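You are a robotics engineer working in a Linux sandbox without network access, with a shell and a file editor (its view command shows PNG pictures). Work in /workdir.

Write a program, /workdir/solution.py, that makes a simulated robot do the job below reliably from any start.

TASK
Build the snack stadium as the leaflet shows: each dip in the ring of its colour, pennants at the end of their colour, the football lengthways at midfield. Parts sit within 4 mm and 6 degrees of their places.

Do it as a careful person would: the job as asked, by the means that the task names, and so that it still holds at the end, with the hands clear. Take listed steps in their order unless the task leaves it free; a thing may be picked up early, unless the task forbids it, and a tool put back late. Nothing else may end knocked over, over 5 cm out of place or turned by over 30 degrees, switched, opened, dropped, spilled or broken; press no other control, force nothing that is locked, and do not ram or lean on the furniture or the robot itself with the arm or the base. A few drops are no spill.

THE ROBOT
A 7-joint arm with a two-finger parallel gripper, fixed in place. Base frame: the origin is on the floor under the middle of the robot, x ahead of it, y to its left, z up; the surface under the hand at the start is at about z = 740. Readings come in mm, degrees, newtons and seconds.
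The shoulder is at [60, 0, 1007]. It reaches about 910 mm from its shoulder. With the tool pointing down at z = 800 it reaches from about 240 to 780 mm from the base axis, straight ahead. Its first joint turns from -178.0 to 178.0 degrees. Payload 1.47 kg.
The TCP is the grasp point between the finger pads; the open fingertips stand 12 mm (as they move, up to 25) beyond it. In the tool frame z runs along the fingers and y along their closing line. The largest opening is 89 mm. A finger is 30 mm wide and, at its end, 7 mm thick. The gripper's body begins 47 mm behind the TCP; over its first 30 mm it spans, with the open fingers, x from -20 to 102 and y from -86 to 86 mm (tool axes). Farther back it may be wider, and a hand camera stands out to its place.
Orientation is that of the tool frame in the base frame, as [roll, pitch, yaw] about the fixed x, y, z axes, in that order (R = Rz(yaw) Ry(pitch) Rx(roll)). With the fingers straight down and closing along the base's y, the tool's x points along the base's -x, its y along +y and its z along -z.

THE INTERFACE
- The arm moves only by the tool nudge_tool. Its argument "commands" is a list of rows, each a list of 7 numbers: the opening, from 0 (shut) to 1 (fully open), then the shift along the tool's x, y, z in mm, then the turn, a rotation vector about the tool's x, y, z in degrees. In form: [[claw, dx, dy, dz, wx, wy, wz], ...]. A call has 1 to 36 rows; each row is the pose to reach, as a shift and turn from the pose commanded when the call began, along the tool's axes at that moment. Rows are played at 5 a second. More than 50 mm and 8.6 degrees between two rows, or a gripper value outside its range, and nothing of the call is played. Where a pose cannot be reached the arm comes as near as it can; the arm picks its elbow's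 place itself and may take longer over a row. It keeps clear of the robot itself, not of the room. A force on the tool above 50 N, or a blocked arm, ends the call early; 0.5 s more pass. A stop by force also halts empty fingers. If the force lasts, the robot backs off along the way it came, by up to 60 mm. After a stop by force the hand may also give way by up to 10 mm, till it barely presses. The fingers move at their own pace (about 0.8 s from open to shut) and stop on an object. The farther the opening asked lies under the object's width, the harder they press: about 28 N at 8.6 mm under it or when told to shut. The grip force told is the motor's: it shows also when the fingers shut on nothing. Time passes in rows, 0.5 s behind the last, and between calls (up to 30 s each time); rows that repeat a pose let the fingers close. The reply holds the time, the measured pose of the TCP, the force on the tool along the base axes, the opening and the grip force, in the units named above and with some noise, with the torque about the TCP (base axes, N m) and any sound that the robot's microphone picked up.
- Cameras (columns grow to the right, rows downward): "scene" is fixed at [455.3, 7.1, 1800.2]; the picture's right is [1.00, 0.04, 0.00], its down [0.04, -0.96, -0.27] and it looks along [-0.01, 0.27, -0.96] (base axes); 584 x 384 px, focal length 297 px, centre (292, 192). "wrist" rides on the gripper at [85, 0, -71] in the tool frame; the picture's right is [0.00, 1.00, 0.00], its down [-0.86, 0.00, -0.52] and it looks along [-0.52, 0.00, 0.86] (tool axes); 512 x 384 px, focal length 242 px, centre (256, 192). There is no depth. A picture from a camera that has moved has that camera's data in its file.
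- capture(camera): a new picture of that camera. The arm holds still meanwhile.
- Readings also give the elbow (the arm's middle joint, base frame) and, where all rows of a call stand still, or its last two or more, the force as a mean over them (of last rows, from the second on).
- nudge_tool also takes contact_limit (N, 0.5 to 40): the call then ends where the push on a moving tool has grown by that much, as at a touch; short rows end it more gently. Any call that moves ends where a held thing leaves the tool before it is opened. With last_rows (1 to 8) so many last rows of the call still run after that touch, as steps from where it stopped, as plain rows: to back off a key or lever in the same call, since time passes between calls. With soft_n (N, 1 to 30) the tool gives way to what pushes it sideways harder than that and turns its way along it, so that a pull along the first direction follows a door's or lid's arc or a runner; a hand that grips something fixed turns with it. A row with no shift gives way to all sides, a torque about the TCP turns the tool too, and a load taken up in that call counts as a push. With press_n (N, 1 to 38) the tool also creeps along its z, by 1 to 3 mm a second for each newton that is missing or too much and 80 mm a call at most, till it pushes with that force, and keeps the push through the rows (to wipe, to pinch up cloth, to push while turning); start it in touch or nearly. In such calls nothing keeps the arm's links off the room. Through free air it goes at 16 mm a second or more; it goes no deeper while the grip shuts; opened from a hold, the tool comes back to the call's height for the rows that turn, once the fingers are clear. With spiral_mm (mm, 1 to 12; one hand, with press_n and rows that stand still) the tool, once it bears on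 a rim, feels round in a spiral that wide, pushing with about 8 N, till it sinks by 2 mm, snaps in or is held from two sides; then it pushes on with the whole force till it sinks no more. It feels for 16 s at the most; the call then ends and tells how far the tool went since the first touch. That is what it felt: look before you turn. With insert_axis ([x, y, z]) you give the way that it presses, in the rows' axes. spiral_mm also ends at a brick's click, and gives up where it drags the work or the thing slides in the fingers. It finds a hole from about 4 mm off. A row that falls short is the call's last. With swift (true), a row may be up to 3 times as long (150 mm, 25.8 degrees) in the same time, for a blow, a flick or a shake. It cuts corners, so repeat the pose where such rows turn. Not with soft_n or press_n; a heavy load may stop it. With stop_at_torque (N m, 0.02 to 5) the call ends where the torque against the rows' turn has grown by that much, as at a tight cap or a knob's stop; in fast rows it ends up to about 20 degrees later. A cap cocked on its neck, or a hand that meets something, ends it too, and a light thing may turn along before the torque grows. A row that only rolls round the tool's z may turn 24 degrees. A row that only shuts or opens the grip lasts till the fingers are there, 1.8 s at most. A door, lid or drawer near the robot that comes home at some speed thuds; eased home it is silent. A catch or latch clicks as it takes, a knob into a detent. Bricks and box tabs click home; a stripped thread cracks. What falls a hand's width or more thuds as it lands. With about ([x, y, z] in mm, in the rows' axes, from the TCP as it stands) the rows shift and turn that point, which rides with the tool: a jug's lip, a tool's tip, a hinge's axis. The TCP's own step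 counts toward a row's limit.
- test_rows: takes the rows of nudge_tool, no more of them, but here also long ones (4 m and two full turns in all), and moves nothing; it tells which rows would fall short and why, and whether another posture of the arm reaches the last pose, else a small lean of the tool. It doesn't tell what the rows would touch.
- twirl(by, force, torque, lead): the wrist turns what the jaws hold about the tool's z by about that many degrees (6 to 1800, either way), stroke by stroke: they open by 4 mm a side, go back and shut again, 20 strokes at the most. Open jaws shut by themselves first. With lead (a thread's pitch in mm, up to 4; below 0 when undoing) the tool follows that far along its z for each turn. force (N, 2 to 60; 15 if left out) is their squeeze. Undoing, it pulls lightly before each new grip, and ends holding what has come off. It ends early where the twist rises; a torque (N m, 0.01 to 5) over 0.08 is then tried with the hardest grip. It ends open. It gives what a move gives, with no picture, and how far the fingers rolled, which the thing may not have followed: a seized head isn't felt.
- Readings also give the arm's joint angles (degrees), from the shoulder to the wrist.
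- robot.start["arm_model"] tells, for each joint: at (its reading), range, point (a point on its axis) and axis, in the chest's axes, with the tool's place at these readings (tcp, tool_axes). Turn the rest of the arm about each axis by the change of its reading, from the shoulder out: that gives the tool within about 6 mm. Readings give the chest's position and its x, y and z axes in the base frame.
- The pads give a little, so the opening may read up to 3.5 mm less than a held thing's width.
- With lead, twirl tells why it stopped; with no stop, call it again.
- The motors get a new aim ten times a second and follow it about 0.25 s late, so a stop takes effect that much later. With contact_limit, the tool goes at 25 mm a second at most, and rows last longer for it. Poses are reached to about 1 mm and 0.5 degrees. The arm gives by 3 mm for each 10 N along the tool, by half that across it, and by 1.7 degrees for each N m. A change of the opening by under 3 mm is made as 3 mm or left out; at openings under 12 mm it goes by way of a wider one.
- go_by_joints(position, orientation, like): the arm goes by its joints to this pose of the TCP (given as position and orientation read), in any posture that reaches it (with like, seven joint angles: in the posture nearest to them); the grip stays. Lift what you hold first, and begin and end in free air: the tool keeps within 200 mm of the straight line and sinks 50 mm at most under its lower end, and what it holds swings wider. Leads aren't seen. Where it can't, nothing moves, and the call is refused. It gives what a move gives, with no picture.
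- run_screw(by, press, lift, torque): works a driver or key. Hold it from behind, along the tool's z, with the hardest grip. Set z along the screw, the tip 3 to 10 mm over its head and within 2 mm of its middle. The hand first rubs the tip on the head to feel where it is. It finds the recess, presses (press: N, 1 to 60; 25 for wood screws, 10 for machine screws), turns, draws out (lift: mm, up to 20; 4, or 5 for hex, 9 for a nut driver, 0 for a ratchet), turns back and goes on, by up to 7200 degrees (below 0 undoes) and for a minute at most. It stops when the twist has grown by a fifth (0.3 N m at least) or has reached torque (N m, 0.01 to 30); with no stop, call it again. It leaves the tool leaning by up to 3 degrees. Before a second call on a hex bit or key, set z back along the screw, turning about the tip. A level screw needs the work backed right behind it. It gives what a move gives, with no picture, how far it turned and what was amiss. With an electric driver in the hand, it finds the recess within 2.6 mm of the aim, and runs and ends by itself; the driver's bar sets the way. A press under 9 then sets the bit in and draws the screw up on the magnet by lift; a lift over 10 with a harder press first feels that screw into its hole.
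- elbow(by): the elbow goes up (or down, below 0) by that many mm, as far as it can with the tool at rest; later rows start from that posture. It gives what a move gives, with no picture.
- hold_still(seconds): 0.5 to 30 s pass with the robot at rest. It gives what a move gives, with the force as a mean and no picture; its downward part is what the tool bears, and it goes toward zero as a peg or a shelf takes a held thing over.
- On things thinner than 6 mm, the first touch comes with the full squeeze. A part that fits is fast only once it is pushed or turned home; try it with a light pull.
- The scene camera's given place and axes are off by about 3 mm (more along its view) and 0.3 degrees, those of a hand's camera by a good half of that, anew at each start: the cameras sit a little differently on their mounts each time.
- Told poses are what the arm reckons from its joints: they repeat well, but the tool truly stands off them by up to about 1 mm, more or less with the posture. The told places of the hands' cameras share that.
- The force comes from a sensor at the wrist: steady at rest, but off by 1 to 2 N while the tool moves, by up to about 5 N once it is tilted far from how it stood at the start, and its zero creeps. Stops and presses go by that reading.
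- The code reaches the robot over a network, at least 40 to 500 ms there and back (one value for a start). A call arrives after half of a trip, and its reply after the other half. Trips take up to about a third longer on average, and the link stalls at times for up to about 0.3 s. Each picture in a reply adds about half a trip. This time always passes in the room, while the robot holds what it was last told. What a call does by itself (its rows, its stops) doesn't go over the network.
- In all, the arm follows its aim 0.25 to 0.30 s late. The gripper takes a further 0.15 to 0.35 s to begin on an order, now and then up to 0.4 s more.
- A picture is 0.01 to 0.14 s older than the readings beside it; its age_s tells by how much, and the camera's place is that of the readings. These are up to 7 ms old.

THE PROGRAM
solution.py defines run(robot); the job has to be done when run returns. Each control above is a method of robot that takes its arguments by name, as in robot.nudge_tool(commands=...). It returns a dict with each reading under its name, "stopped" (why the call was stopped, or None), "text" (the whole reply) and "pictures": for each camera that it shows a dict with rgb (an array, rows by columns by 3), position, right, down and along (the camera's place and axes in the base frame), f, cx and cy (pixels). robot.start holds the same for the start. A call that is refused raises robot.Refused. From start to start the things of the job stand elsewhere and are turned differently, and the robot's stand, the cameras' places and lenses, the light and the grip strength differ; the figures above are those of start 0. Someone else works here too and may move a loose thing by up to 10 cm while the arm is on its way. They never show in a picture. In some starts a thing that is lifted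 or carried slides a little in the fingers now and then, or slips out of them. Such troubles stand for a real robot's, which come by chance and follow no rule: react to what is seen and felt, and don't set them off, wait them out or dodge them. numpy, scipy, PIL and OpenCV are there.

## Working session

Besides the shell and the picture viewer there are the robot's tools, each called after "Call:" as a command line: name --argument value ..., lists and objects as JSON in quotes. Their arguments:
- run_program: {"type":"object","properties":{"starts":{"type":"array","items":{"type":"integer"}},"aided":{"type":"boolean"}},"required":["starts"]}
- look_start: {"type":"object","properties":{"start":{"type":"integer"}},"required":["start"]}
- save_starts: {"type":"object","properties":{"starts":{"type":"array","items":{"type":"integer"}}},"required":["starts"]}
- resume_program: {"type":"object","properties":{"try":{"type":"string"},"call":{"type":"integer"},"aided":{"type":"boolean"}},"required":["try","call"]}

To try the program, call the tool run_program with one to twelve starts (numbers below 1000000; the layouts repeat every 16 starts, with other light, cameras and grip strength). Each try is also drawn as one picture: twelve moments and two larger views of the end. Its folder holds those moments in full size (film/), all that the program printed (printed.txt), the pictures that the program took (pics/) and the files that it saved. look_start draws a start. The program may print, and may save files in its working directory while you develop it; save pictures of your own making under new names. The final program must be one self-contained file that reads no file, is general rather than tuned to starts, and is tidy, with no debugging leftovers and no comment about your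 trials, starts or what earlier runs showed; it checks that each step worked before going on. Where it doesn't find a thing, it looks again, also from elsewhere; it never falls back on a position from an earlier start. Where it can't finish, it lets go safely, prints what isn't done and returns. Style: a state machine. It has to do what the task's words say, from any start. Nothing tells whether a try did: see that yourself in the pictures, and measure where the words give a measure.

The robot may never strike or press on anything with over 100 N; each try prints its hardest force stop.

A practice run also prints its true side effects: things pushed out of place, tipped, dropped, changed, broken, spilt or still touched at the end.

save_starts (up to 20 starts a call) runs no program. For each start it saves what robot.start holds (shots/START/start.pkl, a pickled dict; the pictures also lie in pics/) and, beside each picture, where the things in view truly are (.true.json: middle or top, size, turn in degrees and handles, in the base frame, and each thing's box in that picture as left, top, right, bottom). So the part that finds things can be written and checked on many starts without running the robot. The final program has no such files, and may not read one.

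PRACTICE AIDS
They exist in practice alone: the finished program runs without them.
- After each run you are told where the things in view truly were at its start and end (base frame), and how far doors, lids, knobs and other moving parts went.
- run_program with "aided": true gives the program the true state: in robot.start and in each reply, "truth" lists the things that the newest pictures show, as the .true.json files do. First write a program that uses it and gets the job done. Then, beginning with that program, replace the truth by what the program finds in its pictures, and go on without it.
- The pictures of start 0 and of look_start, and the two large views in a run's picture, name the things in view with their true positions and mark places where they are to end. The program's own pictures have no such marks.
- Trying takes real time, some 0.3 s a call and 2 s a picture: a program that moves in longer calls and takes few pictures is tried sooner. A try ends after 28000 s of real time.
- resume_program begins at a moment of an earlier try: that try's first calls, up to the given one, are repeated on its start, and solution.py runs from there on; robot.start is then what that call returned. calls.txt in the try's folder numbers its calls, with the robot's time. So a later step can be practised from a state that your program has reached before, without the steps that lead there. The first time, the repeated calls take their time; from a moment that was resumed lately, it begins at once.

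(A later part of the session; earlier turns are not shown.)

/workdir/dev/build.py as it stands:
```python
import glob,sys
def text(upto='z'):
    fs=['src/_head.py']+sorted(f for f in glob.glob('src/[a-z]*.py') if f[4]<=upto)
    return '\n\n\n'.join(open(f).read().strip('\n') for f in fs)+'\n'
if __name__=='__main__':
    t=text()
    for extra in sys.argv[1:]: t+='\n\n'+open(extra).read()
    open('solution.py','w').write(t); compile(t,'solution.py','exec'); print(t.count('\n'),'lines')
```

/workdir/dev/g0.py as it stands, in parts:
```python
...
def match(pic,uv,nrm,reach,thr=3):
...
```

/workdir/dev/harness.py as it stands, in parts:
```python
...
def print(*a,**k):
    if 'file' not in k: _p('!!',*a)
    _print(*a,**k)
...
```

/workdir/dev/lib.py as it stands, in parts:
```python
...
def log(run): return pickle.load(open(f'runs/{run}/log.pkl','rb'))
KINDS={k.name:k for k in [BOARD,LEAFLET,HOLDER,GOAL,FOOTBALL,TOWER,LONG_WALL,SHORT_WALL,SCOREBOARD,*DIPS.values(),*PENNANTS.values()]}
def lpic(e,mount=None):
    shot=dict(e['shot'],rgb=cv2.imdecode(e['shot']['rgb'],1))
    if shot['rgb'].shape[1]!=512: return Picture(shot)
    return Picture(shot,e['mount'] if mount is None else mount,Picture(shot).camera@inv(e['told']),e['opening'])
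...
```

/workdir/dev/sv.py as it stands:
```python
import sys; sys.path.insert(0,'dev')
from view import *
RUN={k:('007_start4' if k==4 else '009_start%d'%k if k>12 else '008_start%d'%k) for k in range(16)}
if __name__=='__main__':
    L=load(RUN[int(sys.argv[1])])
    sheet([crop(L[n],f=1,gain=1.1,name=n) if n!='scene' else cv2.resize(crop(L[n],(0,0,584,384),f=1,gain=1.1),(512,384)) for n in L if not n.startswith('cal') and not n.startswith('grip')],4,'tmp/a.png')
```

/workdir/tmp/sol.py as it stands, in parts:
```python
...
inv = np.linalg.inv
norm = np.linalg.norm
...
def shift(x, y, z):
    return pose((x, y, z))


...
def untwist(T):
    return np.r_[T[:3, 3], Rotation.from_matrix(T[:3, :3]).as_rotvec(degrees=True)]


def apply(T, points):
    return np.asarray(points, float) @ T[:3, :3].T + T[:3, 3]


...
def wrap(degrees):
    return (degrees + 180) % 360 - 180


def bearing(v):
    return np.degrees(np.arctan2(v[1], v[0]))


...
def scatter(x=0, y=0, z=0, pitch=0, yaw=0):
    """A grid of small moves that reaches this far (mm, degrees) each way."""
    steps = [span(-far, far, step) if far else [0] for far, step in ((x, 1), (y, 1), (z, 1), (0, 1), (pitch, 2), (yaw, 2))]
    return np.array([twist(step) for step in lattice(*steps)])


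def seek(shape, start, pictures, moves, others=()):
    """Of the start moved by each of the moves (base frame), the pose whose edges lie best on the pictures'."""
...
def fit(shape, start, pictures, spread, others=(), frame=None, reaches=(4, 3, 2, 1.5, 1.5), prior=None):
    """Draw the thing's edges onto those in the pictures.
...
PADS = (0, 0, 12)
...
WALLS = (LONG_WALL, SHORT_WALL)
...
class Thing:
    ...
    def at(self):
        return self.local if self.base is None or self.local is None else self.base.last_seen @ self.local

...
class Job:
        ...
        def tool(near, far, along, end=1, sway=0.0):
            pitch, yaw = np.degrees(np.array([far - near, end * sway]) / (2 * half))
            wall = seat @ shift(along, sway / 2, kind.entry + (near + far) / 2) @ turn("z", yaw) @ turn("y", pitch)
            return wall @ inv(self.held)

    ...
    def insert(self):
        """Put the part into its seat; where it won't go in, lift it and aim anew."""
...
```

```bash
cd /workdir; cat tmp/sum.py tmp/v.py tmp/v2.py tmp/loc.py tmp/rack.py
```

```text
import sys,re,glob; sys.path.insert(0,'dev')
from lib import *
# per run: events, true in-hand deviations
for run in sorted(glob.glob('runs/'+sys.argv[1]+'*'),key=lambda r:int(r.split('start')[1])):
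    run=run[5:]; T=open(f'runs/{run}/debug.txt').read().split('\n'); print('==',run,T[-2][:60]); cur=''
    for l in T:
        if ' on the board cost' in l: cur=l.split('the ')[1].split(' on')[0]
        if re.search('!! |SLID|BAD|SEARCH|PUT_BACK|SURVEY call [1-9]|REORIENT',l) and 'Not done' not in l and 'is built' not in l or re.search(r'lost \[.+\]',l) and 'board' not in l and len(l)<150: print('  ',cur,'|',re.sub(' +',' ',l)[:130])
    ins=[l for l in T if 'INSERT call' in l]; print('   inserts',len(ins),'spirals',sum('sp4' in l for l in T),'final',max([tuple(map(float,re.findall(r'[\d.]+',l.split('[')[1]))) for l in T if '   final' in l] or [0]))
    try: L=log(run)
    except Exception: continue
    for i,e in enumerate(L):
        if e['held'] is not None and e['truth']:
            n=e['things'][e['cur']][0]; p=lpic(e); W=p.tool@e['held']; m=(W@KINDS[n].shape.middle)[:3,3]
            c=[t for t in e['truth'] if n.split()[-1] in t['name'] and norm(t['centre']-m)<40]
            if c:
                t=min(c,key=lambda t:norm(t['centre']-m)); d=(t['centre']-m)@p.tool[:3,:3]; tl=np.degrees(np.arccos(W[2,2].clip(-1,1)))
                if norm(d)>3.5 or abs(t.get('tilt',0)-tl)>2.5: print('   true in hand: pic',i,'t',e['t'],n,d.round(1),'tilt',t.get('tilt'),'vs %.1f'%tl)
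import sys; sys.path.insert(0,'dev')
from lib import *
# usage: v.py run i j ... [raw]
run=sys.argv[1]; L=log(run); raw='raw' in sys.argv; ims=[]
for a in sys.argv[2:]:
    if a=='raw': continue
    if '_' in a: run=a; L=log(run); continue
    e=L[int(a)]; p=lpic(e); b=[(KINDS[n].shape,p.tool@e['held'] if e['held'] is not None and k==e['cur'] else T) for k,(n,T,_) in enumerate(e['things']) if T is not None]
    im=draw(p,b,k=1.5) if not raw and b else cv2.resize(np.clip(p.image[...,::-1]*1.3,0,255).astype(np.uint8),None,fx=1.5,fy=1.5,interpolation=cv2.INTER_CUBIC)
    cv2.putText(im,a,(5,25),0,.8,(0,255,255),2); ims.append(cv2.resize(im,(768,576)))
while len(ims)%2 and len(ims)>1: ims.append(ims[0]*0)
cv2.imwrite('tmp/o.png',np.vstack([np.hstack(ims[i:i+2]) for i in range(0,len(ims),2)]))
import sys; sys.path.insert(0,'dev')
from lib import *
# v2.py x0 y0 x1 y1 k run i j run i ...   (crops; '+' suffix draws overlay)
x0,y0,x1,y1,k=map(int,sys.argv[1:6]); ims=[]
for a in sys.argv[6:]:
    if '_' in a: run=a; L=log(run); continue
    e=L[int(a.rstrip('+'))]; p=lpic(e); b=[(KINDS[n].shape,p.tool@e['held'] if e['held'] is not None and j==e['cur'] else T) for j,(n,T,_) in enumerate(e['things']) if T is not None]
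    im=draw(p,b,k=k) if a.endswith('+') else cv2.resize(np.clip(p.image[...,::-1]*1.3,0,255).astype(np.uint8),None,fx=k,fy=k,interpolation=cv2.INTER_CUBIC)
    im=im[y0*k:y1*k,x0*k:x1*k].copy(); cv2.putText(im,a,(5,25),0,.8,(0,255,255),2); ims.append(im)
n=max(1,1600//ims[0].shape[1])
while len(ims)>n and len(ims)%n: ims.append(ims[0]*0)
cv2.imwrite('tmp/o.png',np.vstack([np.hstack(ims[i:i+n]) for i in range(0,len(ims),n)]))
import sys; sys.path.insert(0,'dev')
from lib import *
# offline: locate from a run's survey + calibration pictures
for run in sys.argv[1:]:
    L=log(run); sn=list(pickle.load(open(f'runs/{run}/snaps.pkl','rb')).values())[-1]
    i=max(k for k,e in enumerate(L) if e['state']=='calibrate'); P=[lpic(e,sn['mount']) for e in L[:i+1]]
    W=World(leaflet_steps(),sn['middle']); W.ground=sn['ground']; t0=time.time()
    W.find(W.lost(),P,W.middle,600); print(run,'cpu %.0f'%(time.time()-t0),'lost',[t.kind.name for t in W.lost()])
    truth={}
    for e in L[:i+1]:
        for t in e['truth'] or []: truth[(t['name'],round(t['centre'][0]/8),round(t['centre'][1]/8))]=t
    for t in W.things:
        if t.at is not None:
            c=min(truth.values(),key=lambda q:norm(q['centre'][:2]-t.at[:2,3])); f,p=W.measure(t,t.at,P)
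            print('  %-16s'%t.kind.name,untwist(t.at)[[0,1,5]].round(),'s%.2f p%.2f'%(f.support,p),*((c['name'],(t.at[:2,3]-c['centre'][:2]).round(1),round(wrap((bearing(t.at[:3,0])-c['yaw'])*4)/4,1)) if norm(c['centre'][:2]-t.at[:2,3])<30 else ()))
import resource; print('peak MB',resource.getrusage(resource.RUSAGE_SELF).ru_maxrss//1000)
import sys; sys.path.insert(0,'dev')
from lib import *
L=log('024_start11'); e=L[17]
W=[T for n,T,_ in e['things'] if 'wall' in n]
for T in W: print(untwist(inv(W[0])@T))
c=np.mean([T[:3,3] for T in W],0); R=flat(c[0],c[1],740,bearing(W[0][:3,0]))
def make(hx,hy,zb,px,ph,gap,th,zt):
    s=Shape(4); s.box(hx,hy,0,zb)
    for y in (-60,-20,20,60):
        for side in(-1,1):
            for x in(-px,px): s.box(ph,th/2,zb,zt,x,y+side*(gap+th)/2)
    return s
P=[lpic(L[i]) for i in (108,109,110)]
par=dict(hx=80.3,hy=80.3,zb=8.1,px=70.1,ph=6.1,gap=7.6,th=7.7,zt=24.2)
wall=(SHORT_WALL.shape,flat(119,615,767,45)@turn('x',90)@shift(0,0,-29))
v=[[P,R,[wall]]]
try: par=dims(make,par,list(par),v,refit=(2,2,1,.2,.2,1),reaches=(4,3,2,1.5,1.5))
except Exception as x: print(x)
print(untwist(inv(R)@v[0][1]))
cv2.imwrite('tmp/o.png',np.hstack([cv2.resize(draw(p,[(make(**par),v[0][1])],[wall],box='auto'),(520,520)) for p in P]))
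```

```bash
cd /workdir; ls runs | tail -30; ls runs/024_start10; ls runs/024_start10/film | head -20
```

```text
009_start14
009_start15
010_start0
011_start0
012_start0
013_start0
014_start0
015_start0
015_start1
015_start2
015_start3
016_start0
017_start0
018_start0
019_start0
020_start0
021_start4
021_start5
021_start6
021_start7
021_start8
021_start9
022_start0
023_start0
024_start10
024_start11
024_start5
024_start6
024_start7
024_start8
calls.txt
debug.txt
film
film.png
log.pkl
pics
printed.txt
snaps.pkl
solution.py
00_0s.png
01_40s.png
02_72s.png
03_146s.png
04_219s.png
05_314s.png
06_389s.png
07_539s.png
08_746s.png
09_971s.png
10_1076s.png
11_1243s.png
```

View /workdir/start0/pics/000_scene.png

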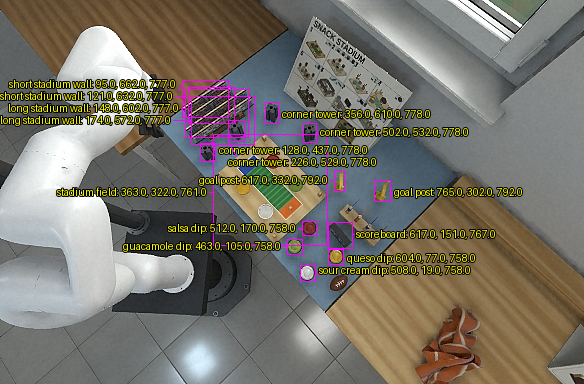

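```bash
cd /workdir; cat > tmp/h1.py <<'E'
import sys,glob; sys.path.insert(0,'dev')
from lib import *
out=[]
for run in sys.argv[1:]:
    try: L=log(run)
    except Exception: continue
    prev=None
    for i,e in enumerate(L):
        if e['held'] is None or e['state']!='align': prev=None; continue
        n=e['things'][e['cur']][0]; k=KINDS[n]; p=lpic(e); tool=p.tool
        if prev is None: prev=e['held']
        W=tool@prev; level=shift(*apply(W,(0,0,0))[:2],apply(tool,PADS)[2]); R=(2.5,1.5,1.5)
        sp=(.4,.4,.4,.2,.2,max(k.wobble[1],.3) if k.period else .1)
        f0=fit(k.shape,W,[p],sp,frame=level,reaches=R)
        s=seek(k.shape,W,[p],scatter(z=7)@shift(0,0,-5))
        f1=fit(k.shape,s,[p],sp[:2]+(1.5,)+sp[3:],frame=level,reaches=R)
        s=seek(k.shape,W,[p],tool@scatter(x=6,z=12,pitch=10)@inv(tool))
        f2=fit(k.shape,s,[p],(0.7 if k in WALLS else 3,.6,3,k.wobble[0],3,k.wobble[1]),frame=tool,reaches=(3,2,1.5,1.5))
        m=(W@k.shape.middle)[:3,3]; c=[t for t in e['truth'] or [] if n.split()[-1] in t['name'] and norm(t['centre']-m)<40]
        tr='%.1f'%(min(c,key=lambda t:norm(t['centre']-m))['centre']-m)[2] if c else '-'
        y=lambda f:wrap(bearing(f.at[:3,0])-bearing(W[:3,0]))
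        print('%-12s %3d %-14s s0 %.2f yaw %5.1f | s1 %.2f dz %5.1f yaw %5.1f | s2 %.2f %s | true %s n%d'%(run,i,n,f0.support,y(f0),f1.support,f1.at[2,3]-W[2,3],y(f1),f2.support,untwist(inv(tool)@f2.at@inv(W)@tool).round(1),tr,f0.count))
E
(python tmp/h1.py 024_start5 024_start6 024_start7 024_start8 021_start4 > tmp/h1a.txt &  python tmp/h1.py 024_start10 024_start11 015_start1 015_start2 015_start3 021_start9 > tmp/h1b.txt; wait); cat tmp/h1a.txt tmp/h1b.txt > tmp/h1.txt; wc -l tmp/h1.txt; awk '{ if ($0 ~ /pennant/) print }' tmp/h1.txt | head -60
```

```text
320 tmp/h1.txt
024_start5   120 orange pennant s0 0.79 yaw   0.1 | s1 0.87 dz   2.0 yaw   0.0 | s2 0.89 [ 1.7 -0.1 -3.5 -0.1 -0.6 -0.1] | true - n155
024_start5   121 orange pennant s0 0.78 yaw   0.0 | s1 0.88 dz   2.0 yaw   0.0 | s2 0.92 [ 3.1 -0.1 -4.9 -0.1 -2.1 -0. ] | true - n154
024_start5   143 blue pennant   s0 0.73 yaw   0.4 | s1 0.83 dz   1.0 yaw   0.4 | s2 0.89 [-0.5  0.3 -0.7 -0.  -0.6 -0.5] | true - n158
024_start5   144 blue pennant   s0 0.78 yaw   0.2 | s1 0.87 dz   1.3 yaw   0.2 | s2 0.86 [-1.3  0.3 -0.9 -0.   0.1 -0.3] | true - n155
024_start5   149 blue pennant   s0 0.71 yaw   0.1 | s1 0.80 dz   1.4 yaw   0.1 | s2 0.88 [-5.6 -0.2  2.9  0.1  0.4  0.4] | true - n153
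024_start5   150 blue pennant   s0 0.75 yaw  -0.1 | s1 0.82 dz   1.2 yaw  -0.2 | s2 0.78 [-2.9 -0.1  1.1  0.   0.5  0.3] | true - n152
024_start5   155 orange pennant s0 0.81 yaw  -0.2 | s1 0.82 dz   0.4 yaw  -0.2 | s2 0.85 [ 2.6 -0.1 -3.1 -0.1 -2.2  0.1] | true - n152
024_start5   156 orange pennant s0 0.86 yaw  -0.2 | s1 0.86 dz   0.9 yaw  -0.2 | s2 0.86 [ 1.4 -0.1 -1.7 -0.  -1.9  0.2] | true - n153
024_start6   115 blue pennant   s0 0.78 yaw   1.1 | s1 0.81 dz  -0.4 yaw   1.1 | s2 0.83 [-2.6 -0.1  2.1 -0.   0.7 -1.1] | true - n154
024_start6   116 blue pennant   s0 0.67 yaw   0.8 | s1 0.68 dz  -0.5 yaw   0.8 | s2 0.72 [ 0.7 -0.4 -0.6 -0.   0.4 -0.4] | true - n156
024_start6   121 orange pennant s0 0.73 yaw   0.3 | s1 0.70 dz  -0.5 yaw   0.3 | s2 0.76 [ 2.1 -0.5 -1.5  0.  -0.3 -0.1] | true - n164
024_start6   122 orange pennant s0 0.74 yaw   0.3 | s1 0.74 dz  -0.3 yaw   0.3 | s2 0.79 [ 1.8 -0.5 -0.7  0.   1.9 -0.1] | true - n163
024_start6   127 blue pennant   s0 0.39 yaw   0.4 | s1 0.40 dz   0.2 yaw   0.4 | s2 0.45 [-2.3 -0.1  1.9 -0.   0.3 -0.4] | true - n169
024_start6   128 blue pennant   s0 0.36 yaw  -1.0 | s1 0.38 dz   0.0 yaw  -1.0 | s2 0.47 [-0.3 -0.3 -0.1 -0.  -0.3 -0.9] | true - n159
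024_start6   133 orange pennant s0 0.76 yaw   0.6 | s1 0.78 dz  -0.7 yaw   0.6 | s2 0.70 [-2.8 -0.4  3.6  0.   2.1 -0.6] | true - n166
024_start6   134 orange pennant s0 0.79 yaw   0.6 | s1 0.79 dz  -0.6 yaw   0.6 | s2 0.76 [ 3.  -0.7  6.9  0.  -4.8 -0.2] | true - n164
024_start7   138 blue pennant   s0 0.78 yaw   0.0 | s1 0.77 dz  -0.3 yaw   0.1 | s2 0.77 [-0.  -0.6  0.7  0.  -0.1  0.1] | true - n173
024_start7   139 blue pennant   s0 0.79 yaw   0.2 | s1 0.81 dz  -0.2 yaw   0.1 | s2 0.70 [-5.6 -0.6  6.2  0.   5.5  0. ] | true - n175
024_start7   148 orange pennant s0 0.75 yaw  -0.1 | s1 0.75 dz  -0.2 yaw  -0.1 | s2 0.85 [-2.3 -0.8  2.3  0.   3.3  0.2] | true - n176
024_start7   149 orange pennant s0 0.81 yaw  -0.1 | s1 0.83 dz  -0.4 yaw  -0.1 | s2 0.80 [-4.4 -0.8  3.6  0.   1.6  0.2] | true - n176
024_start7   158 orange pennant s0 0.81 yaw  -0.7 | s1 0.81 dz   0.0 yaw  -0.7 | s2 0.87 [ 0.7 -0.7 -0.6  0.  -0.8  0.5] | true - n148
024_start7   159 orange pennant s0 0.88 yaw  -0.8 | s1 0.87 dz   0.1 yaw  -0.8 | s2 0.84 [ 0.4 -0.6 -0.4  0.  -0.6  0.7] | true - n129
024_start8   115 blue pennant   s0 0.84 yaw   0.5 | s1 0.85 dz  -0.3 yaw   0.5 | s2 0.90 [-1.1  0.   1.4 -0.1  2.6 -0.5] | true - n153
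024_start8   116 blue pennant   s0 0.75 yaw   0.7 | s1 0.75 dz  -0.2 yaw   0.7 | s2 0.87 [ 0.3  0.1  0.6 -0.   4.6 -0.5] | true - n153
024_start8   121 blue pennant   s0 0.80 yaw  -1.0 | s1 0.86 dz  -1.3 yaw  -1.0 | s2 0.76 [ 2.7 -0.2 -1.5  0.  -4.1  1.2] | true - n156
024_start8   122 blue pennant   s0 0.81 yaw  -1.1 | s1 0.83 dz  -1.3 yaw  -1.0 | s2 0.79 [ 0.4 -0.2  0.6  0.  -2.5  1.1] | true - n154
024_start8   123 blue pennant   s0 0.27 yaw  -0.5 | s1 0.24 dz   1.2 yaw   0.3 | s2 0.38 [-5.1 -0.2  7.4  0.1 -8.7  1.8] | true - n160
024_start8   124 blue pennant   s0 0.27 yaw  -0.0 | s1 0.25 dz   1.2 yaw  -0.1 | s2 0.28 [-6.9 -0.2  8.   0.  -4.7  0.8] | true - n158
024_start8   129 orange pennant s0 0.67 yaw  -0.0 | s1 0.69 dz  -0.7 yaw  -0.0 | s2 0.89 [ 4.9 -0.1 -2.9 -0.1 -1.5 -0. ] | true - n159
024_start8   130 orange pennant s0 0.69 yaw  -0.0 | s1 0.67 dz  -0.6 yaw  -0.0 | s2 0.86 [ 5.3 -0.2 -3.2 -0.1 -1.5  0. ] | true - n160
024_start8   135 orange pennant s0 0.31 yaw  -0.1 | s1 0.41 dz  -1.8 yaw  -0.2 | s2 0.46 [ 1.5  0.   0.4  0.  -0.3  0.4] | true - n161
024_start8   136 orange pennant s0 0.33 yaw   0.1 | s1 0.44 dz  -1.7 yaw   0.1 | s2 0.44 [-0.6  0.1  2.2  0.   0.6 -0.1] | true - n160
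024_start8   158 blue pennant   s0 0.55 yaw  -0.2 | s1 0.63 dz  -2.3 yaw  -0.1 | s2 0.75 [ 2.  -0.2 -0.5 -0.   0.2  0. ] | true - n163
024_start8   159 blue pennant   s0 0.55 yaw   0.0 | s1 0.64 dz  -1.5 yaw  -0.1 | s2 0.77 [ 2.7 -0.2 -1.1 -0.   0.   0. ] | true - n163
024_start8   164 orange pennant s0 0.85 yaw  -0.2 | s1 0.84 dz  -0.7 yaw  -0.2 | s2 0.84 [ 2.8 -0.  -2.3 -0.  -0.2  0. ] | true - n163
024_start8   165 orange pennant s0 0.91 yaw  -0.1 | s1 0.89 dz  -0.6 yaw  -0.2 | s2 0.85 [ 2.5 -0.  -1.9 -0.   0.2  0.1] | true - n164
021_start4   118 blue pennant   s0 0.88 yaw   0.4 | s1 0.88 dz   0.3 yaw   0.4 | s2 0.89 [ 1.5 -0.6 -1.4 -0.  -1.9 -0.3] | true - n154
021_start4   119 blue pennant   s0 0.85 yaw   0.4 | s1 0.84 dz   0.9 yaw   0.3 | s2 0.87 [ 1.  -0.6 -1.4 -0.  -1.2 -0.3] | true - n154
021_start4   124 orange pennant s0 0.82 yaw   0.2 | s1 0.82 dz   0.1 yaw   0.2 | s2 0.86 [ 1.3 -0.7 -1.  -0.  -1.4 -0.1] | true - n172
021_start4   125 orange pennant s0 0.84 yaw   0.2 | s1 0.83 dz  -0.0 yaw   0.3 | s2 0.77 [-2.  -0.6  1.  -0.   0.7 -0.3] | true - n170
021_start4   130 orange pennant s0 0.78 yaw   0.3 | s1 0.82 dz   1.1 yaw   0.2 | s2 0.82 [ 0.6 -0.7 -1.5 -0.  -1.1 -0.1] | true - n155
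021_start4   131 orange pennant s0 0.76 yaw   0.4 | s1 0.79 dz   0.6 yaw   0.3 | s2 0.83 [ 0.9 -0.7 -2.  -0.  -0.9 -0.1] | true - n154
021_start4   136 blue pennant   s0 0.80 yaw   0.3 | s1 0.79 dz   0.2 yaw   0.3 | s2 0.73 [ 1.2 -0.6 -1.4  0.  -0.8 -0.1] | true - n154
021_start4   137 blue pennant   s0 0.78 yaw   0.3 | s1 0.78 dz   0.2 yaw   0.3 | s2 0.77 [-0.8 -0.5  0.3 -0.  -0.4 -0.3] | true - n154
024_start10  126 orange pennant s0 0.73 yaw  -0.0 | s1 0.74 dz   0.5 yaw  -0.0 | s2 0.88 [ 2.1 -0.1 -2.1 -0.   0.1 -0.1] | true - n161
024_start10  127 orange pennant s0 0.78 yaw  -0.1 | s1 0.78 dz   0.0 yaw  -0.2 | s2 0.84 [ 0.3 -0.1  0.6 -0.   5.9 -0.1] | true - n163
024_start10  132 blue pennant   s0 0.74 yaw  -0.2 | s1 0.74 dz  -0.1 yaw  -0.2 | s2 0.86 [ 2.2 -0.1 -1.5 -0.   0.2  0.1] | true - n160
024_start10  133 blue pennant   s0 0.84 yaw   0.3 | s1 0.87 dz  -1.0 yaw   0.4 | s2 0.82 [ 0.4  0.3  0.6 -0.1 -0.5 -0.5] | true - n160
024_start10  138 orange pennant s0 0.75 yaw  -0.0 | s1 0.74 dz  -0.1 yaw  -0.0 | s2 0.84 [ 1.4 -0.1 -1.3 -0.   0.6 -0.1] | true - n161
024_start10  139 orange pennant s0 0.76 yaw   0.4 | s1 0.76 dz   0.4 yaw   0.3 | s2 0.84 [ 1.4 -0.  -1.2 -0.   1.2 -0.5] | true - n157
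024_start10  144 blue pennant   s0 0.70 yaw  -0.6 | s1 0.69 dz  -1.2 yaw  -0.5 | s2 0.83 [ 6.7 -0.  -5.8 -0.  -2.4  0.6] | true - n154
024_start10  145 blue pennant   s0 0.75 yaw  -0.6 | s1 0.74 dz  -0.1 yaw  -0.6 | s2 0.86 [ 1.8  0.  -1.1 -0.   1.1  0.5] | true - n154
024_start10  150 orange pennant s0 0.51 yaw   0.1 | s1 0.53 dz   0.8 yaw   0.0 | s2 0.52 [ 5.4  0.1 -1.9  0.  -5.7 -0.1] | true - n162
024_start10  151 orange pennant s0 0.42 yaw   0.1 | s1 0.45 dz   0.7 yaw   0.1 | s2 0.47 [ 4.6 -0.  -5.2 -0.  -3.9 -0.4] | true - n162
```

```bash
cd /workdir; python - <<'E'
import re,numpy as np,collections
R=collections.defaultdict(list)
for l in open('tmp/h1.txt'):
    m=re.match(r'(\S+) +(\d+) (.+?) +s0 (\S+) yaw +(\S+) \| s1 (\S+) dz +(\S+) yaw +(\S+) \| s2 (\S+) \[(.*)\] \| true (\S+) n(\d+)',l)
    k=m[3].split()[-1] if 'wall' not in m[3] else m[3]; s0,s1,dz,s2=float(m[4]),float(m[6]),float(m[7]),float(m[9]); tr=m[11]
    R[k].append((s0,s1,dz,s2,float(m[8]),float(tr) if tr!='-' else np.nan))
    if k!='pennant' and (abs(dz)>1.8 or s2>s1+.12 or (tr!='-' and abs(float(tr))>3) or s0<.45): print(l.strip())
for k,v in R.items():
    v=np.array(v); print(k,len(v),'med',np.nanmedian(v,0).round(2),'sd',np.nanstd(v,0).round(2))
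E
```

```text
024_start5    60 football       s0 0.70 yaw   0.3 | s1 0.69 dz   0.8 yaw  -0.1 | s2 0.93 [-0.7  0.1 -0.4 -0.2 -0.1  1.2] | true - n44
024_start5    61 football       s0 0.56 yaw   0.1 | s1 0.71 dz   0.8 yaw  -0.3 | s2 0.89 [-0.6  0.  -0.4 -0.2 -0.3  1. ] | true - n43
024_start5    96 long wall      s0 0.74 yaw   0.1 | s1 0.90 dz  -6.9 yaw   0.0 | s2 0.74 [ 1.  -0.1 -0.3 -0.  -4.5  0.1] | true -0.4 n84
024_start5    97 long wall      s0 0.78 yaw   0.0 | s1 0.85 dz  -7.8 yaw  -0.1 | s2 0.76 [ 0.1 -0.   2.1 -0.  -2.6  0.1] | true -0.2 n84
024_start5   102 short wall     s0 0.74 yaw  -0.0 | s1 0.75 dz -11.8 yaw   0.0 | s2 0.79 [ 1.   0.   6.1  0.  -6.  -0.1] | true -1.1 n82
024_start5   103 short wall     s0 0.77 yaw  -0.1 | s1 0.76 dz -11.8 yaw  -0.0 | s2 0.80 [ 1.   0.   5.1  0.  -5.9 -0.1] | true -0.7 n82
024_start5   108 short wall     s0 0.68 yaw  -0.0 | s1 0.84 dz -12.1 yaw  -0.0 | s2 0.73 [ 0.   0.  11.6 -0.  -3.6  0.1] | true -0.8 n81
024_start5   109 short wall     s0 0.78 yaw  -0.0 | s1 0.90 dz -11.8 yaw   0.1 | s2 0.80 [ 0.1  0.1 11.1 -0.  -3.6 -0. ] | true -0.9 n81
024_start6    37 red dip        s0 0.34 yaw  -0.0 | s1 0.73 dz  -1.3 yaw   0.0 | s2 0.75 [ 1.1 -0.4  0.8  0.3 -0.1 -0. ] | true -1.0 n189
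024_start6    38 red dip        s0 0.34 yaw  -0.0 | s1 0.71 dz  -1.3 yaw   0.0 | s2 0.76 [ 0.8 -0.5  1.   0.2 -0.3 -0. ] | true -0.7 n189
024_start6    43 goal post      s0 0.65 yaw   0.1 | s1 0.59 dz   0.2 yaw   0.1 | s2 0.83 [ 1.3 -0.4 -1.4  0.1  0.2 -0.1] | true 1.4 n135
024_start6    44 goal post      s0 0.56 yaw  -0.1 | s1 0.52 dz   0.5 yaw  -0.0 | s2 0.70 [ 1.  -0.7 -1.1  0.   0.2 -0. ] | true 1.3 n149
024_start6    55 football       s0 0.31 yaw   0.1 | s1 0.70 dz  -0.4 yaw   0.3 | s2 0.29 [ 0.5 -0.2  2.7  0.5 -9.9 -0.5] | true - n44
024_start6    56 football       s0 0.44 yaw  -0.0 | s1 0.37 dz   0.1 yaw   0.0 | s2 0.50 [ 2.   0.  -2.6 -0.1  7.7 -0.1] | true - n44
024_start6    73 tower          s0 0.60 yaw   0.0 | s1 0.80 dz  -5.0 yaw   0.0 | s2 0.84 [ 0.6 -0.6  4.7 -0.  -0.5 -0. ] | true -4.6 n297
024_start6    74 tower          s0 0.56 yaw   0.0 | s1 0.80 dz  -5.0 yaw   0.0 | s2 0.84 [ 0.5 -0.6  4.8 -0.  -0.5 -0. ] | true -4.5 n297
024_start6    91 long wall      s0 0.70 yaw   0.1 | s1 0.69 dz -10.6 yaw   0.0 | s2 0.70 [-4.9 -0.1  8.1  0.  -9.4 -0.2] | true 0.6 n82
024_start6    92 long wall      s0 0.62 yaw   0.1 | s1 0.63 dz -10.5 yaw   0.0 | s2 0.65 [-1.  -0.1 12.2  0.  -7.9 -0.1] | true 0.1 n82
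024_start6    97 short wall     s0 0.82 yaw   0.0 | s1 0.87 dz  -4.4 yaw   0.1 | s2 0.76 [ 2.1 -0.4  1.9 -0.  -5.9  0.2] | true 0.7 n80
024_start6    98 short wall     s0 0.77 yaw   0.0 | s1 0.75 dz  -4.1 yaw  -0.0 | s2 0.78 [ 1.  -0.4  5.8 -0.  -2.3  0.1] | true 1.0 n79
024_start6   103 short wall     s0 0.49 yaw   0.1 | s1 0.54 dz  -2.4 yaw   0.1 | s2 0.76 [ 0.9 -0.4  4.3  0.  -0.  -0.1] | true 0.1 n75
024_start6   104 short wall     s0 0.50 yaw   0.1 | s1 0.76 dz -10.7 yaw  -0.0 | s2 0.81 [ 0.7 -0.4 10.8  0.   1.2  0. ] | true 0.2 n75
024_start6   109 scoreboard     s0 0.53 yaw  -0.0 | s1 0.67 dz  -2.0 yaw   0.0 | s2 0.68 [-1.8 -0.2  1.5  0.   1.3 -0.1] | true 0.3 n64
024_start6   110 scoreboard     s0 0.55 yaw  -0.0 | s1 0.58 dz  -2.5 yaw   0.0 | s2 0.59 [-1.6 -0.2  1.6  0.   0.3 -0. ] | true 0.1 n64
024_start7   103 long wall      s0 0.69 yaw   0.2 | s1 0.72 dz  -9.8 yaw   0.2 | s2 0.52 [ 6.  -0.2 -6.7 -0.   7.7  0.1] | true -0.8 n84
024_start7   114 long wall      s0 0.49 yaw   0.1 | s1 0.91 dz -10.9 yaw   0.0 | s2 0.70 [ 0.  -0.5  4.9  0.  -5.1  0. ] | true 0.4 n84
024_start7   115 long wall      s0 0.54 yaw   0.1 | s1 0.89 dz  -6.2 yaw   0.0 | s2 0.80 [-5.  -0.5  4.9 -0.  -3.4  0.1] | true -0.2 n84
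024_start7   120 short wall     s0 0.51 yaw   0.0 | s1 0.82 dz  -6.5 yaw   0.0 | s2 0.91 [-0.1 -0.4  8.4  0.  -0.3 -0. ] | true -0.2 n80
024_start7   121 short wall     s0 0.49 yaw   0.1 | s1 0.83 dz  -6.4 yaw   0.0 | s2 0.83 [ 0.  -0.4  7.6  0.  -1.1 -0. ] | true 0.1 n80
024_start7   126 short wall     s0 0.49 yaw   0.2 | s1 0.88 dz  -9.4 yaw   0.1 | s2 0.84 [ 1.  -0.4 11.2  0.  -3.4 -0.1] | true -0.9 n83
024_start7   127 short wall     s0 0.51 yaw  -0.1 | s1 0.79 dz -11.8 yaw   0.1 | s2 0.86 [ 0.1 -0.4 10.9  0.  -1.5 -0. ] | true -0.2 n86
024_start8    19 yellow dip     s0 0.33 yaw  -0.0 | s1 0.43 dz  -2.9 yaw   0.0 | s2 0.75 [ 1.8 -0.2 -0.  -0.2 -0.3 -0. ] | true -0.0 n189
024_start8    20 yellow dip     s0 0.37 yaw  -0.0 | s1 0.53 dz  -1.0 yaw  -0.0 | s2 0.78 [ 2.  -0.1 -0.2 -0.1 -0.1 -0. ] | true -0.2 n189
024_start8    25 red dip        s0 0.38 yaw  -0.0 | s1 0.53 dz  -1.0 yaw   0.0 | s2 0.75 [ 1.7 -0.1  0.   0.3 -0.2  0. ] | true -0.0 n195
024_start8    26 red dip        s0 0.28 yaw  -0.0 | s1 0.56 dz  -1.0 yaw   0.0 | s2 0.74 [ 1.8 -0.1 -0.   0.3 -0.1  0. ] | true -0.3 n195
024_start8    31 green dip      s0 0.41 yaw  -0.0 | s1 0.53 dz  -1.0 yaw   0.0 | s2 0.78 [ 1.8 -0.2 -0.  -0.  -0.  -0. ] | true -0.8 n195
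024_start8    32 green dip      s0 0.31 yaw  -0.0 | s1 0.54 dz  -1.0 yaw  -0.0 | s2 0.71 [ 1.7 -0.1  0.1  0.  -0.2 -0. ] | true -1.7 n196
024_start8    37 white dip      s0 0.57 yaw   0.0 | s1 0.49 dz  -0.9 yaw  -0.0 | s2 0.75 [ 1.7 -0.1 -0.1  0.  -0.2  0. ] | true -0.8 n190
024_start8    43 goal post      s0 0.40 yaw   0.0 | s1 0.39 dz   0.2 yaw  -0.0 | s2 0.55 [ 2.5 -0.2 -2.6 -0.  -0.1 -0.1] | true 2.0 n153
024_start8    44 goal post      s0 0.50 yaw  -0.0 | s1 0.50 dz  -0.3 yaw  -0.0 | s2 0.64 [ 2.1 -0.2 -2.8 -0.   0.2 -0. ] | true 1.3 n153
024_start8    49 goal post      s0 0.54 yaw  -0.1 | s1 0.55 dz   0.4 yaw  -0.1 | s2 0.71 [ 2.9 -0.1 -2.5 -0.   0.3 -0. ] | true 1.9 n135
024_start8    50 goal post      s0 0.50 yaw  -0.0 | s1 0.49 dz  -0.8 yaw  -0.0 | s2 0.66 [ 4.4 -0.2 -4.1  0.  -0.2 -0. ] | true 1.9 n134
024_start8    55 football       s0 0.41 yaw  -0.4 | s1 0.53 dz  -0.7 yaw  -0.9 | s2 0.63 [ 1.2 -0.1  1.2  0.3 -4.4  0.2] | true - n42
024_start8    56 football       s0 0.32 yaw  -0.3 | s1 0.47 dz  -0.6 yaw  -0.9 | s2 0.64 [ 1.6 -0.1  0.7  0.2 -3.6  0.2] | true - n42
024_start8    67 tower          s0 0.59 yaw   0.0 | s1 0.63 dz  -1.0 yaw   0.0 | s2 0.82 [ 2.2 -0.2 -0.3 -0.  -0.2 -0. ] | true -1.1 n292
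024_start8    68 tower          s0 0.57 yaw   0.0 | s1 0.63 dz  -1.0 yaw   0.0 | s2 0.80 [ 2.  -0.2 -0.2 -0.  -0.1 -0. ] | true -1.1 n291
024_start8    73 tower          s0 0.67 yaw  -0.0 | s1 0.66 dz  -0.6 yaw  -0.0 | s2 0.79 [ 2.  -0.2 -0.6 -0.  -0.4  0.1] | true -0.3 n287
024_start8    74 tower          s0 0.73 yaw   0.0 | s1 0.69 dz  -0.6 yaw   0.0 | s2 0.81 [ 1.8 -0.1 -0.4 -0.  -0.3 -0. ] | true 0.0 n289
024_start8    79 tower          s0 0.69 yaw   0.0 | s1 0.64 dz  -0.4 yaw   0.0 | s2 0.81 [ 1.5 -0.1 -0.5 -0.1 -0.2  0. ] | true -0.2 n291
024_start8    97 short wall     s0 0.79 yaw  -0.1 | s1 0.84 dz   2.1 yaw   0.0 | s2 0.69 [ 6.1 -0.1 -8.4 -0.  -6.3 -0. ] | true 0.5 n74
024_start8    98 short wall     s0 0.88 yaw  -0.1 | s1 0.79 dz  -4.3 yaw   0.0 | s2 0.78 [ 4.1  0.   7.6 -0.   2.4  0.1] | true 0.6 n74
024_start8   103 short wall     s0 0.76 yaw   0.0 | s1 0.76 dz  -7.7 yaw   0.0 | s2 0.84 [ 2.9 -0.1  3.2 -0.  -5.5  0.1] | true 0.4 n74
024_start8   104 short wall     s0 0.77 yaw   0.0 | s1 0.77 dz  -5.0 yaw   0.0 | s2 0.86 [ 2.9 -0.1  0.8 -0.  -5.4  0.1] | true 1.1 n74
024_start8   109 scoreboard     s0 0.52 yaw  -0.1 | s1 0.57 dz  -0.6 yaw  -0.1 | s2 0.87 [ 1.  -0.2 -0.   0.   0.3 -0. ] | true -0.6 n126
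024_start8   110 scoreboard     s0 0.54 yaw  -0.0 | s1 0.56 dz  -0.6 yaw  -0.0 | s2 0.88 [ 1.  -0.2 -0.1  0.   0.2  0. ] | true -1.0 n127
021_start4    43 goal post      s0 0.45 yaw  -0.1 | s1 0.72 dz  -5.1 yaw  -0.1 | s2 0.61 [-3.1 -0.6  9.5  0.   0.2  0.3] | true -6.0 n167
021_start4    44 goal post      s0 0.42 yaw   0.0 | s1 0.68 dz  -6.0 yaw   0.1 | s2 0.60 [-2.8 -0.5  8.8  0.1  1.5  0. ] | true -6.0 n154
021_start4    56 football       s0 0.75 yaw   0.3 | s1 0.37 dz   1.0 yaw   0.2 | s2 0.62 [-0.9 -0.4  1.4  0.9 -3.3  0.9] | true - n42
021_start4    91 long wall      s0 0.87 yaw   0.0 | s1 0.69 dz  -6.7 yaw   0.3 | s2 0.65 [ 5.1 -0.5 -1.2 -0.   6.1  0.3] | true 1.0 n84
021_start4    92 long wall      s0 0.85 yaw   0.0 | s1 0.75 dz  -6.7 yaw   0.3 | s2 0.57 [  6.1  -0.1 -10.5  -0.    3.2   0.1] | true 1.6 n92
021_start4   112 scoreboard     s0 0.69 yaw   0.2 | s1 0.67 dz   0.6 yaw   0.2 | s2 0.91 [-0.7 -0.8 -0.  -0.1 -0.4  0.2] | true 0.6 n138
024_start10   30 white dip      s0 0.34 yaw   0.0 | s1 0.43 dz  -3.1 yaw   0.0 | s2 0.71 [ 1.5 -0.   0.  -0.1 -0.2  0. ] | true 0.1 n190
024_start10   31 white dip      s0 0.33 yaw   0.0 | s1 0.52 dz  -0.9 yaw   0.0 | s2 0.69 [ 1.5 -0.1  0.  -0.2 -0.1 -0. ] | true -0.7 n190
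024_start10   66 football       s0 0.66 yaw  -0.1 | s1 0.59 dz  -0.4 yaw  -0.0 | s2 0.87 [ 1.   0.  -0.3  0.  -0.1  1.2] | true - n43
024_start10   67 football       s0 0.56 yaw  -0.1 | s1 0.58 dz  -0.2 yaw  -0.3 | s2 0.76 [ 1.3 -0.  -0.4  0.1 -0.3  0.8] | true - n43
024_start10   96 long wall      s0 0.67 yaw  -0.2 | s1 0.70 dz  -0.3 yaw  -0.2 | s2 0.93 [ 1.9  0.1  2.8 -0.  -2.6  0.3] | true 0.4 n84
024_start10   97 long wall      s0 0.68 yaw  -0.2 | s1 0.66 dz  -0.2 yaw  -0.2 | s2 0.93 [-1.   0.1  1.8 -0.  -2.4  0.2] | true -0.0 n84
024_start10  102 long wall      s0 0.69 yaw  -0.1 | s1 1.00 dz  -4.7 yaw  -0.2 | s2 1.00 [-5.1  0.2  5.2 -0.   0.8  0.2] | true 0.4 n84
024_start10  103 long wall      s0 0.64 yaw  -0.1 | s1 1.00 dz  -3.9 yaw  -0.2 | s2 0.99 [-4.   0.2  4.1 -0.  -0.2  0.2] | true 0.2 n84
024_start10  108 short wall     s0 0.77 yaw  -0.1 | s1 0.84 dz  -2.5 yaw  -0.1 | s2 0.88 [ 1.1  0.1  5.4 -0.  -1.3  0. ] | true -0.1 n79
024_start10  120 scoreboard     s0 0.75 yaw  -0.1 | s1 0.74 dz  -1.7 yaw   0.1 | s2 0.88 [ 1.2 -0.1  0.2  0.1 -0.2  0.1] | true -0.1 n125
024_start10  121 scoreboard     s0 0.62 yaw   0.0 | s1 0.64 dz  -2.1 yaw   0.1 | s2 0.83 [ 1.3 -0.1 -0.1  0.1 -0.3  0.1] | true 0.2 n125
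024_start11   36 red dip        s0 0.27 yaw  -0.0 | s1 0.69 dz   1.2 yaw   0.0 | s2 0.78 [-1.1 -0.6 -0.5  0.  -0.2  0. ] | true 0.2 n186
024_start11   37 red dip        s0 0.24 yaw  -0.0 | s1 0.64 dz   1.4 yaw   0.0 | s2 0.75 [-1.3 -0.5 -0.4  0.1 -0.4  0. ] | true 0.5 n186
024_start11   48 goal post      s0 0.55 yaw   0.2 | s1 0.63 dz   2.2 yaw   0.2 | s2 0.62 [-2.1 -0.5 -0.7 -0.1 -0.4 -0. ] | true 1.0 n169
024_start11   49 goal post      s0 0.51 yaw   0.2 | s1 0.74 dz   2.3 yaw   0.2 | s2 0.65 [-2.1 -0.5 -0.7  0.  -0.4 -0.1] | true 0.2 n169
024_start11   60 football       s0 0.32 yaw  -0.6 | s1 0.57 dz   1.6 yaw   0.4 | s2 0.69 [-1.8 -0.3  1.2  0.8 -1.8 -0. ] | true - n44
024_start11   61 football       s0 0.25 yaw  -0.3 | s1 0.45 dz   1.4 yaw  -0.0 | s2 0.75 [-1.2 -0.3 -0.3  0.9  1.5  0.3] | true - n44
024_start11   73 tower          s0 0.58 yaw   0.1 | s1 0.77 dz  -1.9 yaw   0.0 | s2 0.84 [ 1.2 -0.6  1.1  0.  -0.5 -0. ] | true -1.5 n297
024_start11   90 long wall      s0 0.82 yaw   0.1 | s1 0.44 dz -11.2 yaw   0.2 | s2 0.53 [-5.8 -0.4 10.8 -0.  -8.8  0.1] | true 0.6 n84
024_start11   91 long wall      s0 0.82 yaw   0.1 | s1 0.47 dz -11.3 yaw   0.2 | s2 0.62 [-6.  -0.3 11.5  0.  -7.8  0. ] | true 0.6 n84
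024_start11   96 long wall      s0 0.77 yaw   0.1 | s1 0.81 dz -12.2 yaw   0.1 | s2 0.76 [-4.9 -0.1 11.1  0.  -9.2 -0.2] | true 1.3 n84
024_start11   97 long wall      s0 0.70 yaw   0.2 | s1 0.76 dz -11.2 yaw   0.1 | s2 0.77 [-4.9 -0.1 11.1  0.  -9.3 -0.2] | true 0.8 n84
024_start11  102 short wall     s0 0.69 yaw   0.0 | s1 0.78 dz  -7.1 yaw   0.2 | s2 0.84 [ 1.  -0.6 -1.2  0.  -4.  -0. ] | true 1.6 n85
024_start11  103 short wall     s0 0.72 yaw   0.1 | s1 0.72 dz  -6.8 yaw   0.1 | s2 0.80 [-0.8 -0.4  4.9  0.  -0.7 -0.1] | true 1.7 n85
015_start1    19 yellow dip     s0 0.35 yaw   0.0 | s1 0.35 dz  -4.2 yaw   0.0 | s2 0.72 [ 2.5  0.5  0.4  0.1 -0.2  0. ] | true -0.8 n195
015_start1    20 yellow dip     s0 0.37 yaw   0.0 | s1 0.36 dz  -0.3 yaw   0.0 | s2 0.70 [2.7 0.6 0.2 0.4 0.1 0. ] | true -1.0 n196
015_start1    43 goal post      s0 0.64 yaw   0.1 | s1 0.71 dz   2.0 yaw   0.1 | s2 0.68 [-0.1  0.5 -0.6  0.  -0.3 -0.1] | true 1.1 n131
015_start1    49 goal post      s0 0.58 yaw   0.0 | s1 0.62 dz   2.0 yaw   0.0 | s2 0.64 [-0.5  0.5 -0.9 -0.   0.3 -0.1] | true 0.6 n129
015_start1    50 goal post      s0 0.59 yaw   0.1 | s1 0.66 dz   2.0 yaw   0.1 | s2 0.73 [-0.4  0.5 -0.9 -0.   0.2 -0.1] | true 0.9 n130
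015_start1    55 football       s0 0.57 yaw  -1.4 | s1 0.58 dz  -1.2 yaw   0.0 | s2 0.80 [-0.6  0.3  1.5 -0.8  0.1  0.6] | true - n47
015_start1    56 football       s0 0.39 yaw  -0.7 | s1 0.58 dz  -1.3 yaw  -0.8 | s2 0.73 [ 0.2  0.3  0.8 -0.9  0.1  0.1] | true - n43
015_start1    85 short wall     s0 0.65 yaw  -0.0 | s1 0.47 dz  -3.0 yaw  -0.1 | s2 0.55 [-1.   0.1  5.  -0.   5.2  0.2] | true 0.3 n86
015_start1    86 short wall     s0 0.79 yaw   0.0 | s1 0.58 dz  -7.0 yaw  -0.1 | s2 0.55 [-0.1  0.2  9.4 -0.  -0.3  0.1] | true -0.3 n88
015_start2    27 white dip      s0 0.55 yaw   0.0 | s1 0.54 dz  -0.2 yaw   0.0 | s2 0.71 [ 1.2 -0.6  0.1 -0.2 -1.5  0. ] | true -0.4 n190
015_start2    28 white dip      s0 0.56 yaw   0.0 | s1 0.54 dz  -0.2 yaw   0.0 | s2 0.69 [ 1.1 -0.6  0.1 -0.2 -1.5  0. ] | true 0.0 n190
015_start2    29 white dip      s0 0.58 yaw   0.0 | s1 0.56 dz   0.8 yaw   0.0 | s2 0.72 [ 1.3 -0.5  0.  -0.1 -4.4  0. ] | true 0.3 n190
015_start2    30 white dip      s0 0.58 yaw   0.0 | s1 0.56 dz   0.8 yaw   0.0 | s2 0.70 [ 1.4 -0.6 -0.  -0.4 -4.4  0. ] | true -0.5 n190
015_start3    19 white dip      s0 0.37 yaw  -0.0 | s1 0.44 dz   1.8 yaw   0.0 | s2 0.52 [-1.4 -0.3  0.4 -0.6  0.7  0. ] | true 1.9 n195
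015_start3    20 white dip      s0 0.42 yaw  -0.0 | s1 0.43 dz   1.7 yaw   0.0 | s2 0.64 [-1.4 -0.3 -0.3  0.9 -1.4 -0. ] | true 1.5 n196
015_start3    25 yellow dip     s0 0.44 yaw  -0.0 | s1 0.44 dz   0.3 yaw   0.0 | s2 0.47 [-1.2 -0.4  1.8 -0.4  0.2  0. ] | true 0.7 n190
015_start3    26 yellow dip     s0 0.44 yaw  -0.0 | s1 0.45 dz   0.3 yaw  -0.0 | s2 0.54 [-0.8 -0.6  1.5 -0.8  0.4  0. ] | true 0.9 n190
015_start3    37 red dip        s0 0.29 yaw  -0.0 | s1 0.44 dz  -2.1 yaw  -0.0 | s2 0.49 [-3.6  0.2  4.9  0.1 -3.8 -0. ] | true -0.0 n189
015_start3    38 red dip        s0 0.32 yaw  -0.0 | s1 0.41 dz  -1.8 yaw  -0.0 | s2 0.61 [-0.8 -0.2  2.   1.6 -2.  -0. ] | true -0.6 n189
015_start3    39 red dip        s0 0.30 yaw   0.0 | s1 0.44 dz  -2.0 yaw  -0.0 | s2 0.56 [-0.5 -0.4  2.3 -1.4 -0.7  0. ] | true -0.3 n188
015_start3    40 red dip        s0 0.31 yaw   0.0 | s1 0.45 dz  -2.0 yaw  -0.0 | s2 0.57 [-0.7 -0.4  2.5 -1.5 -0.9  0. ] | true -0.7 n188
015_start3    41 red dip        s0 0.48 yaw   0.0 | s1 0.39 dz   0.7 yaw   0.0 | s2 0.55 [-0.5 -0.4  2.4 -1.3 -2.8  0. ] | true -0.8 n191
015_start3    42 red dip        s0 0.39 yaw   0.0 | s1 0.37 dz   0.9 yaw   0.0 | s2 0.57 [-0.5 -0.4  2.4 -1.5 -3.   0. ] | true -0.5 n190
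021_start9    31 red dip        s0 0.21 yaw  -0.0 | s1 0.41 dz  -1.1 yaw  -0.0 | s2 0.64 [ 1.8  0.1  0.1 -0.   0.   0. ] | true -0.1 n189
021_start9    32 red dip        s0 0.32 yaw   0.0 | s1 0.48 dz  -1.1 yaw  -0.0 | s2 0.70 [ 1.4 -0.   0.4 -0.2 -0.4  0. ] | true -0.5 n189
dip 86 med [ 0.68  0.69 -0.35  0.72  0.   -0.2 ] sd [0.18 0.13 0.98 0.1  0.   0.62]
post 32 med [0.6  0.66 0.45 0.68 0.   1.  ] sd [0.1  0.1  1.8  0.09 0.12 1.81]
football 16 med [0.56 0.58 0.1  0.66 0.    nan] sd [0.16 0.1  0.84 0.16 0.58  nan]
tower 64 med [ 0.77  0.77 -0.1   0.81  0.1   0.15] sd [0.08 0.05 0.97 0.05 0.08 0.98]
long wall 28 med [ 0.76  0.81 -4.3   0.76  0.    0.45] sd [0.12 0.13 5.24 0.13 0.13 0.68]
short wall 28 med [ 0.77  0.8  -4.7   0.8   0.    0.25] sd [0.13 0.11 4.5  0.1  0.09 0.9 ]
scoreboard 12 med [ 0.66  0.68 -0.7   0.85  0.   -0.1 ] sd [0.09 0.11 1.24 0.11 0.07 0.41]
pennant 54 med [ 0.76  0.78 -0.05  0.83  0.05   nan] sd [0.16 0.16 0.92 0.15 0.43  nan]<stdin>:9: RuntimeWarning: All-NaN slice encountered
numpy/lib/_nanfunctions_impl.py:2015: RuntimeWarning: Degrees of freedom <= 0 for slice.
  var = nanvar(a, axis=axis, dtype=dtype, out=out, ddof=ddof,
```

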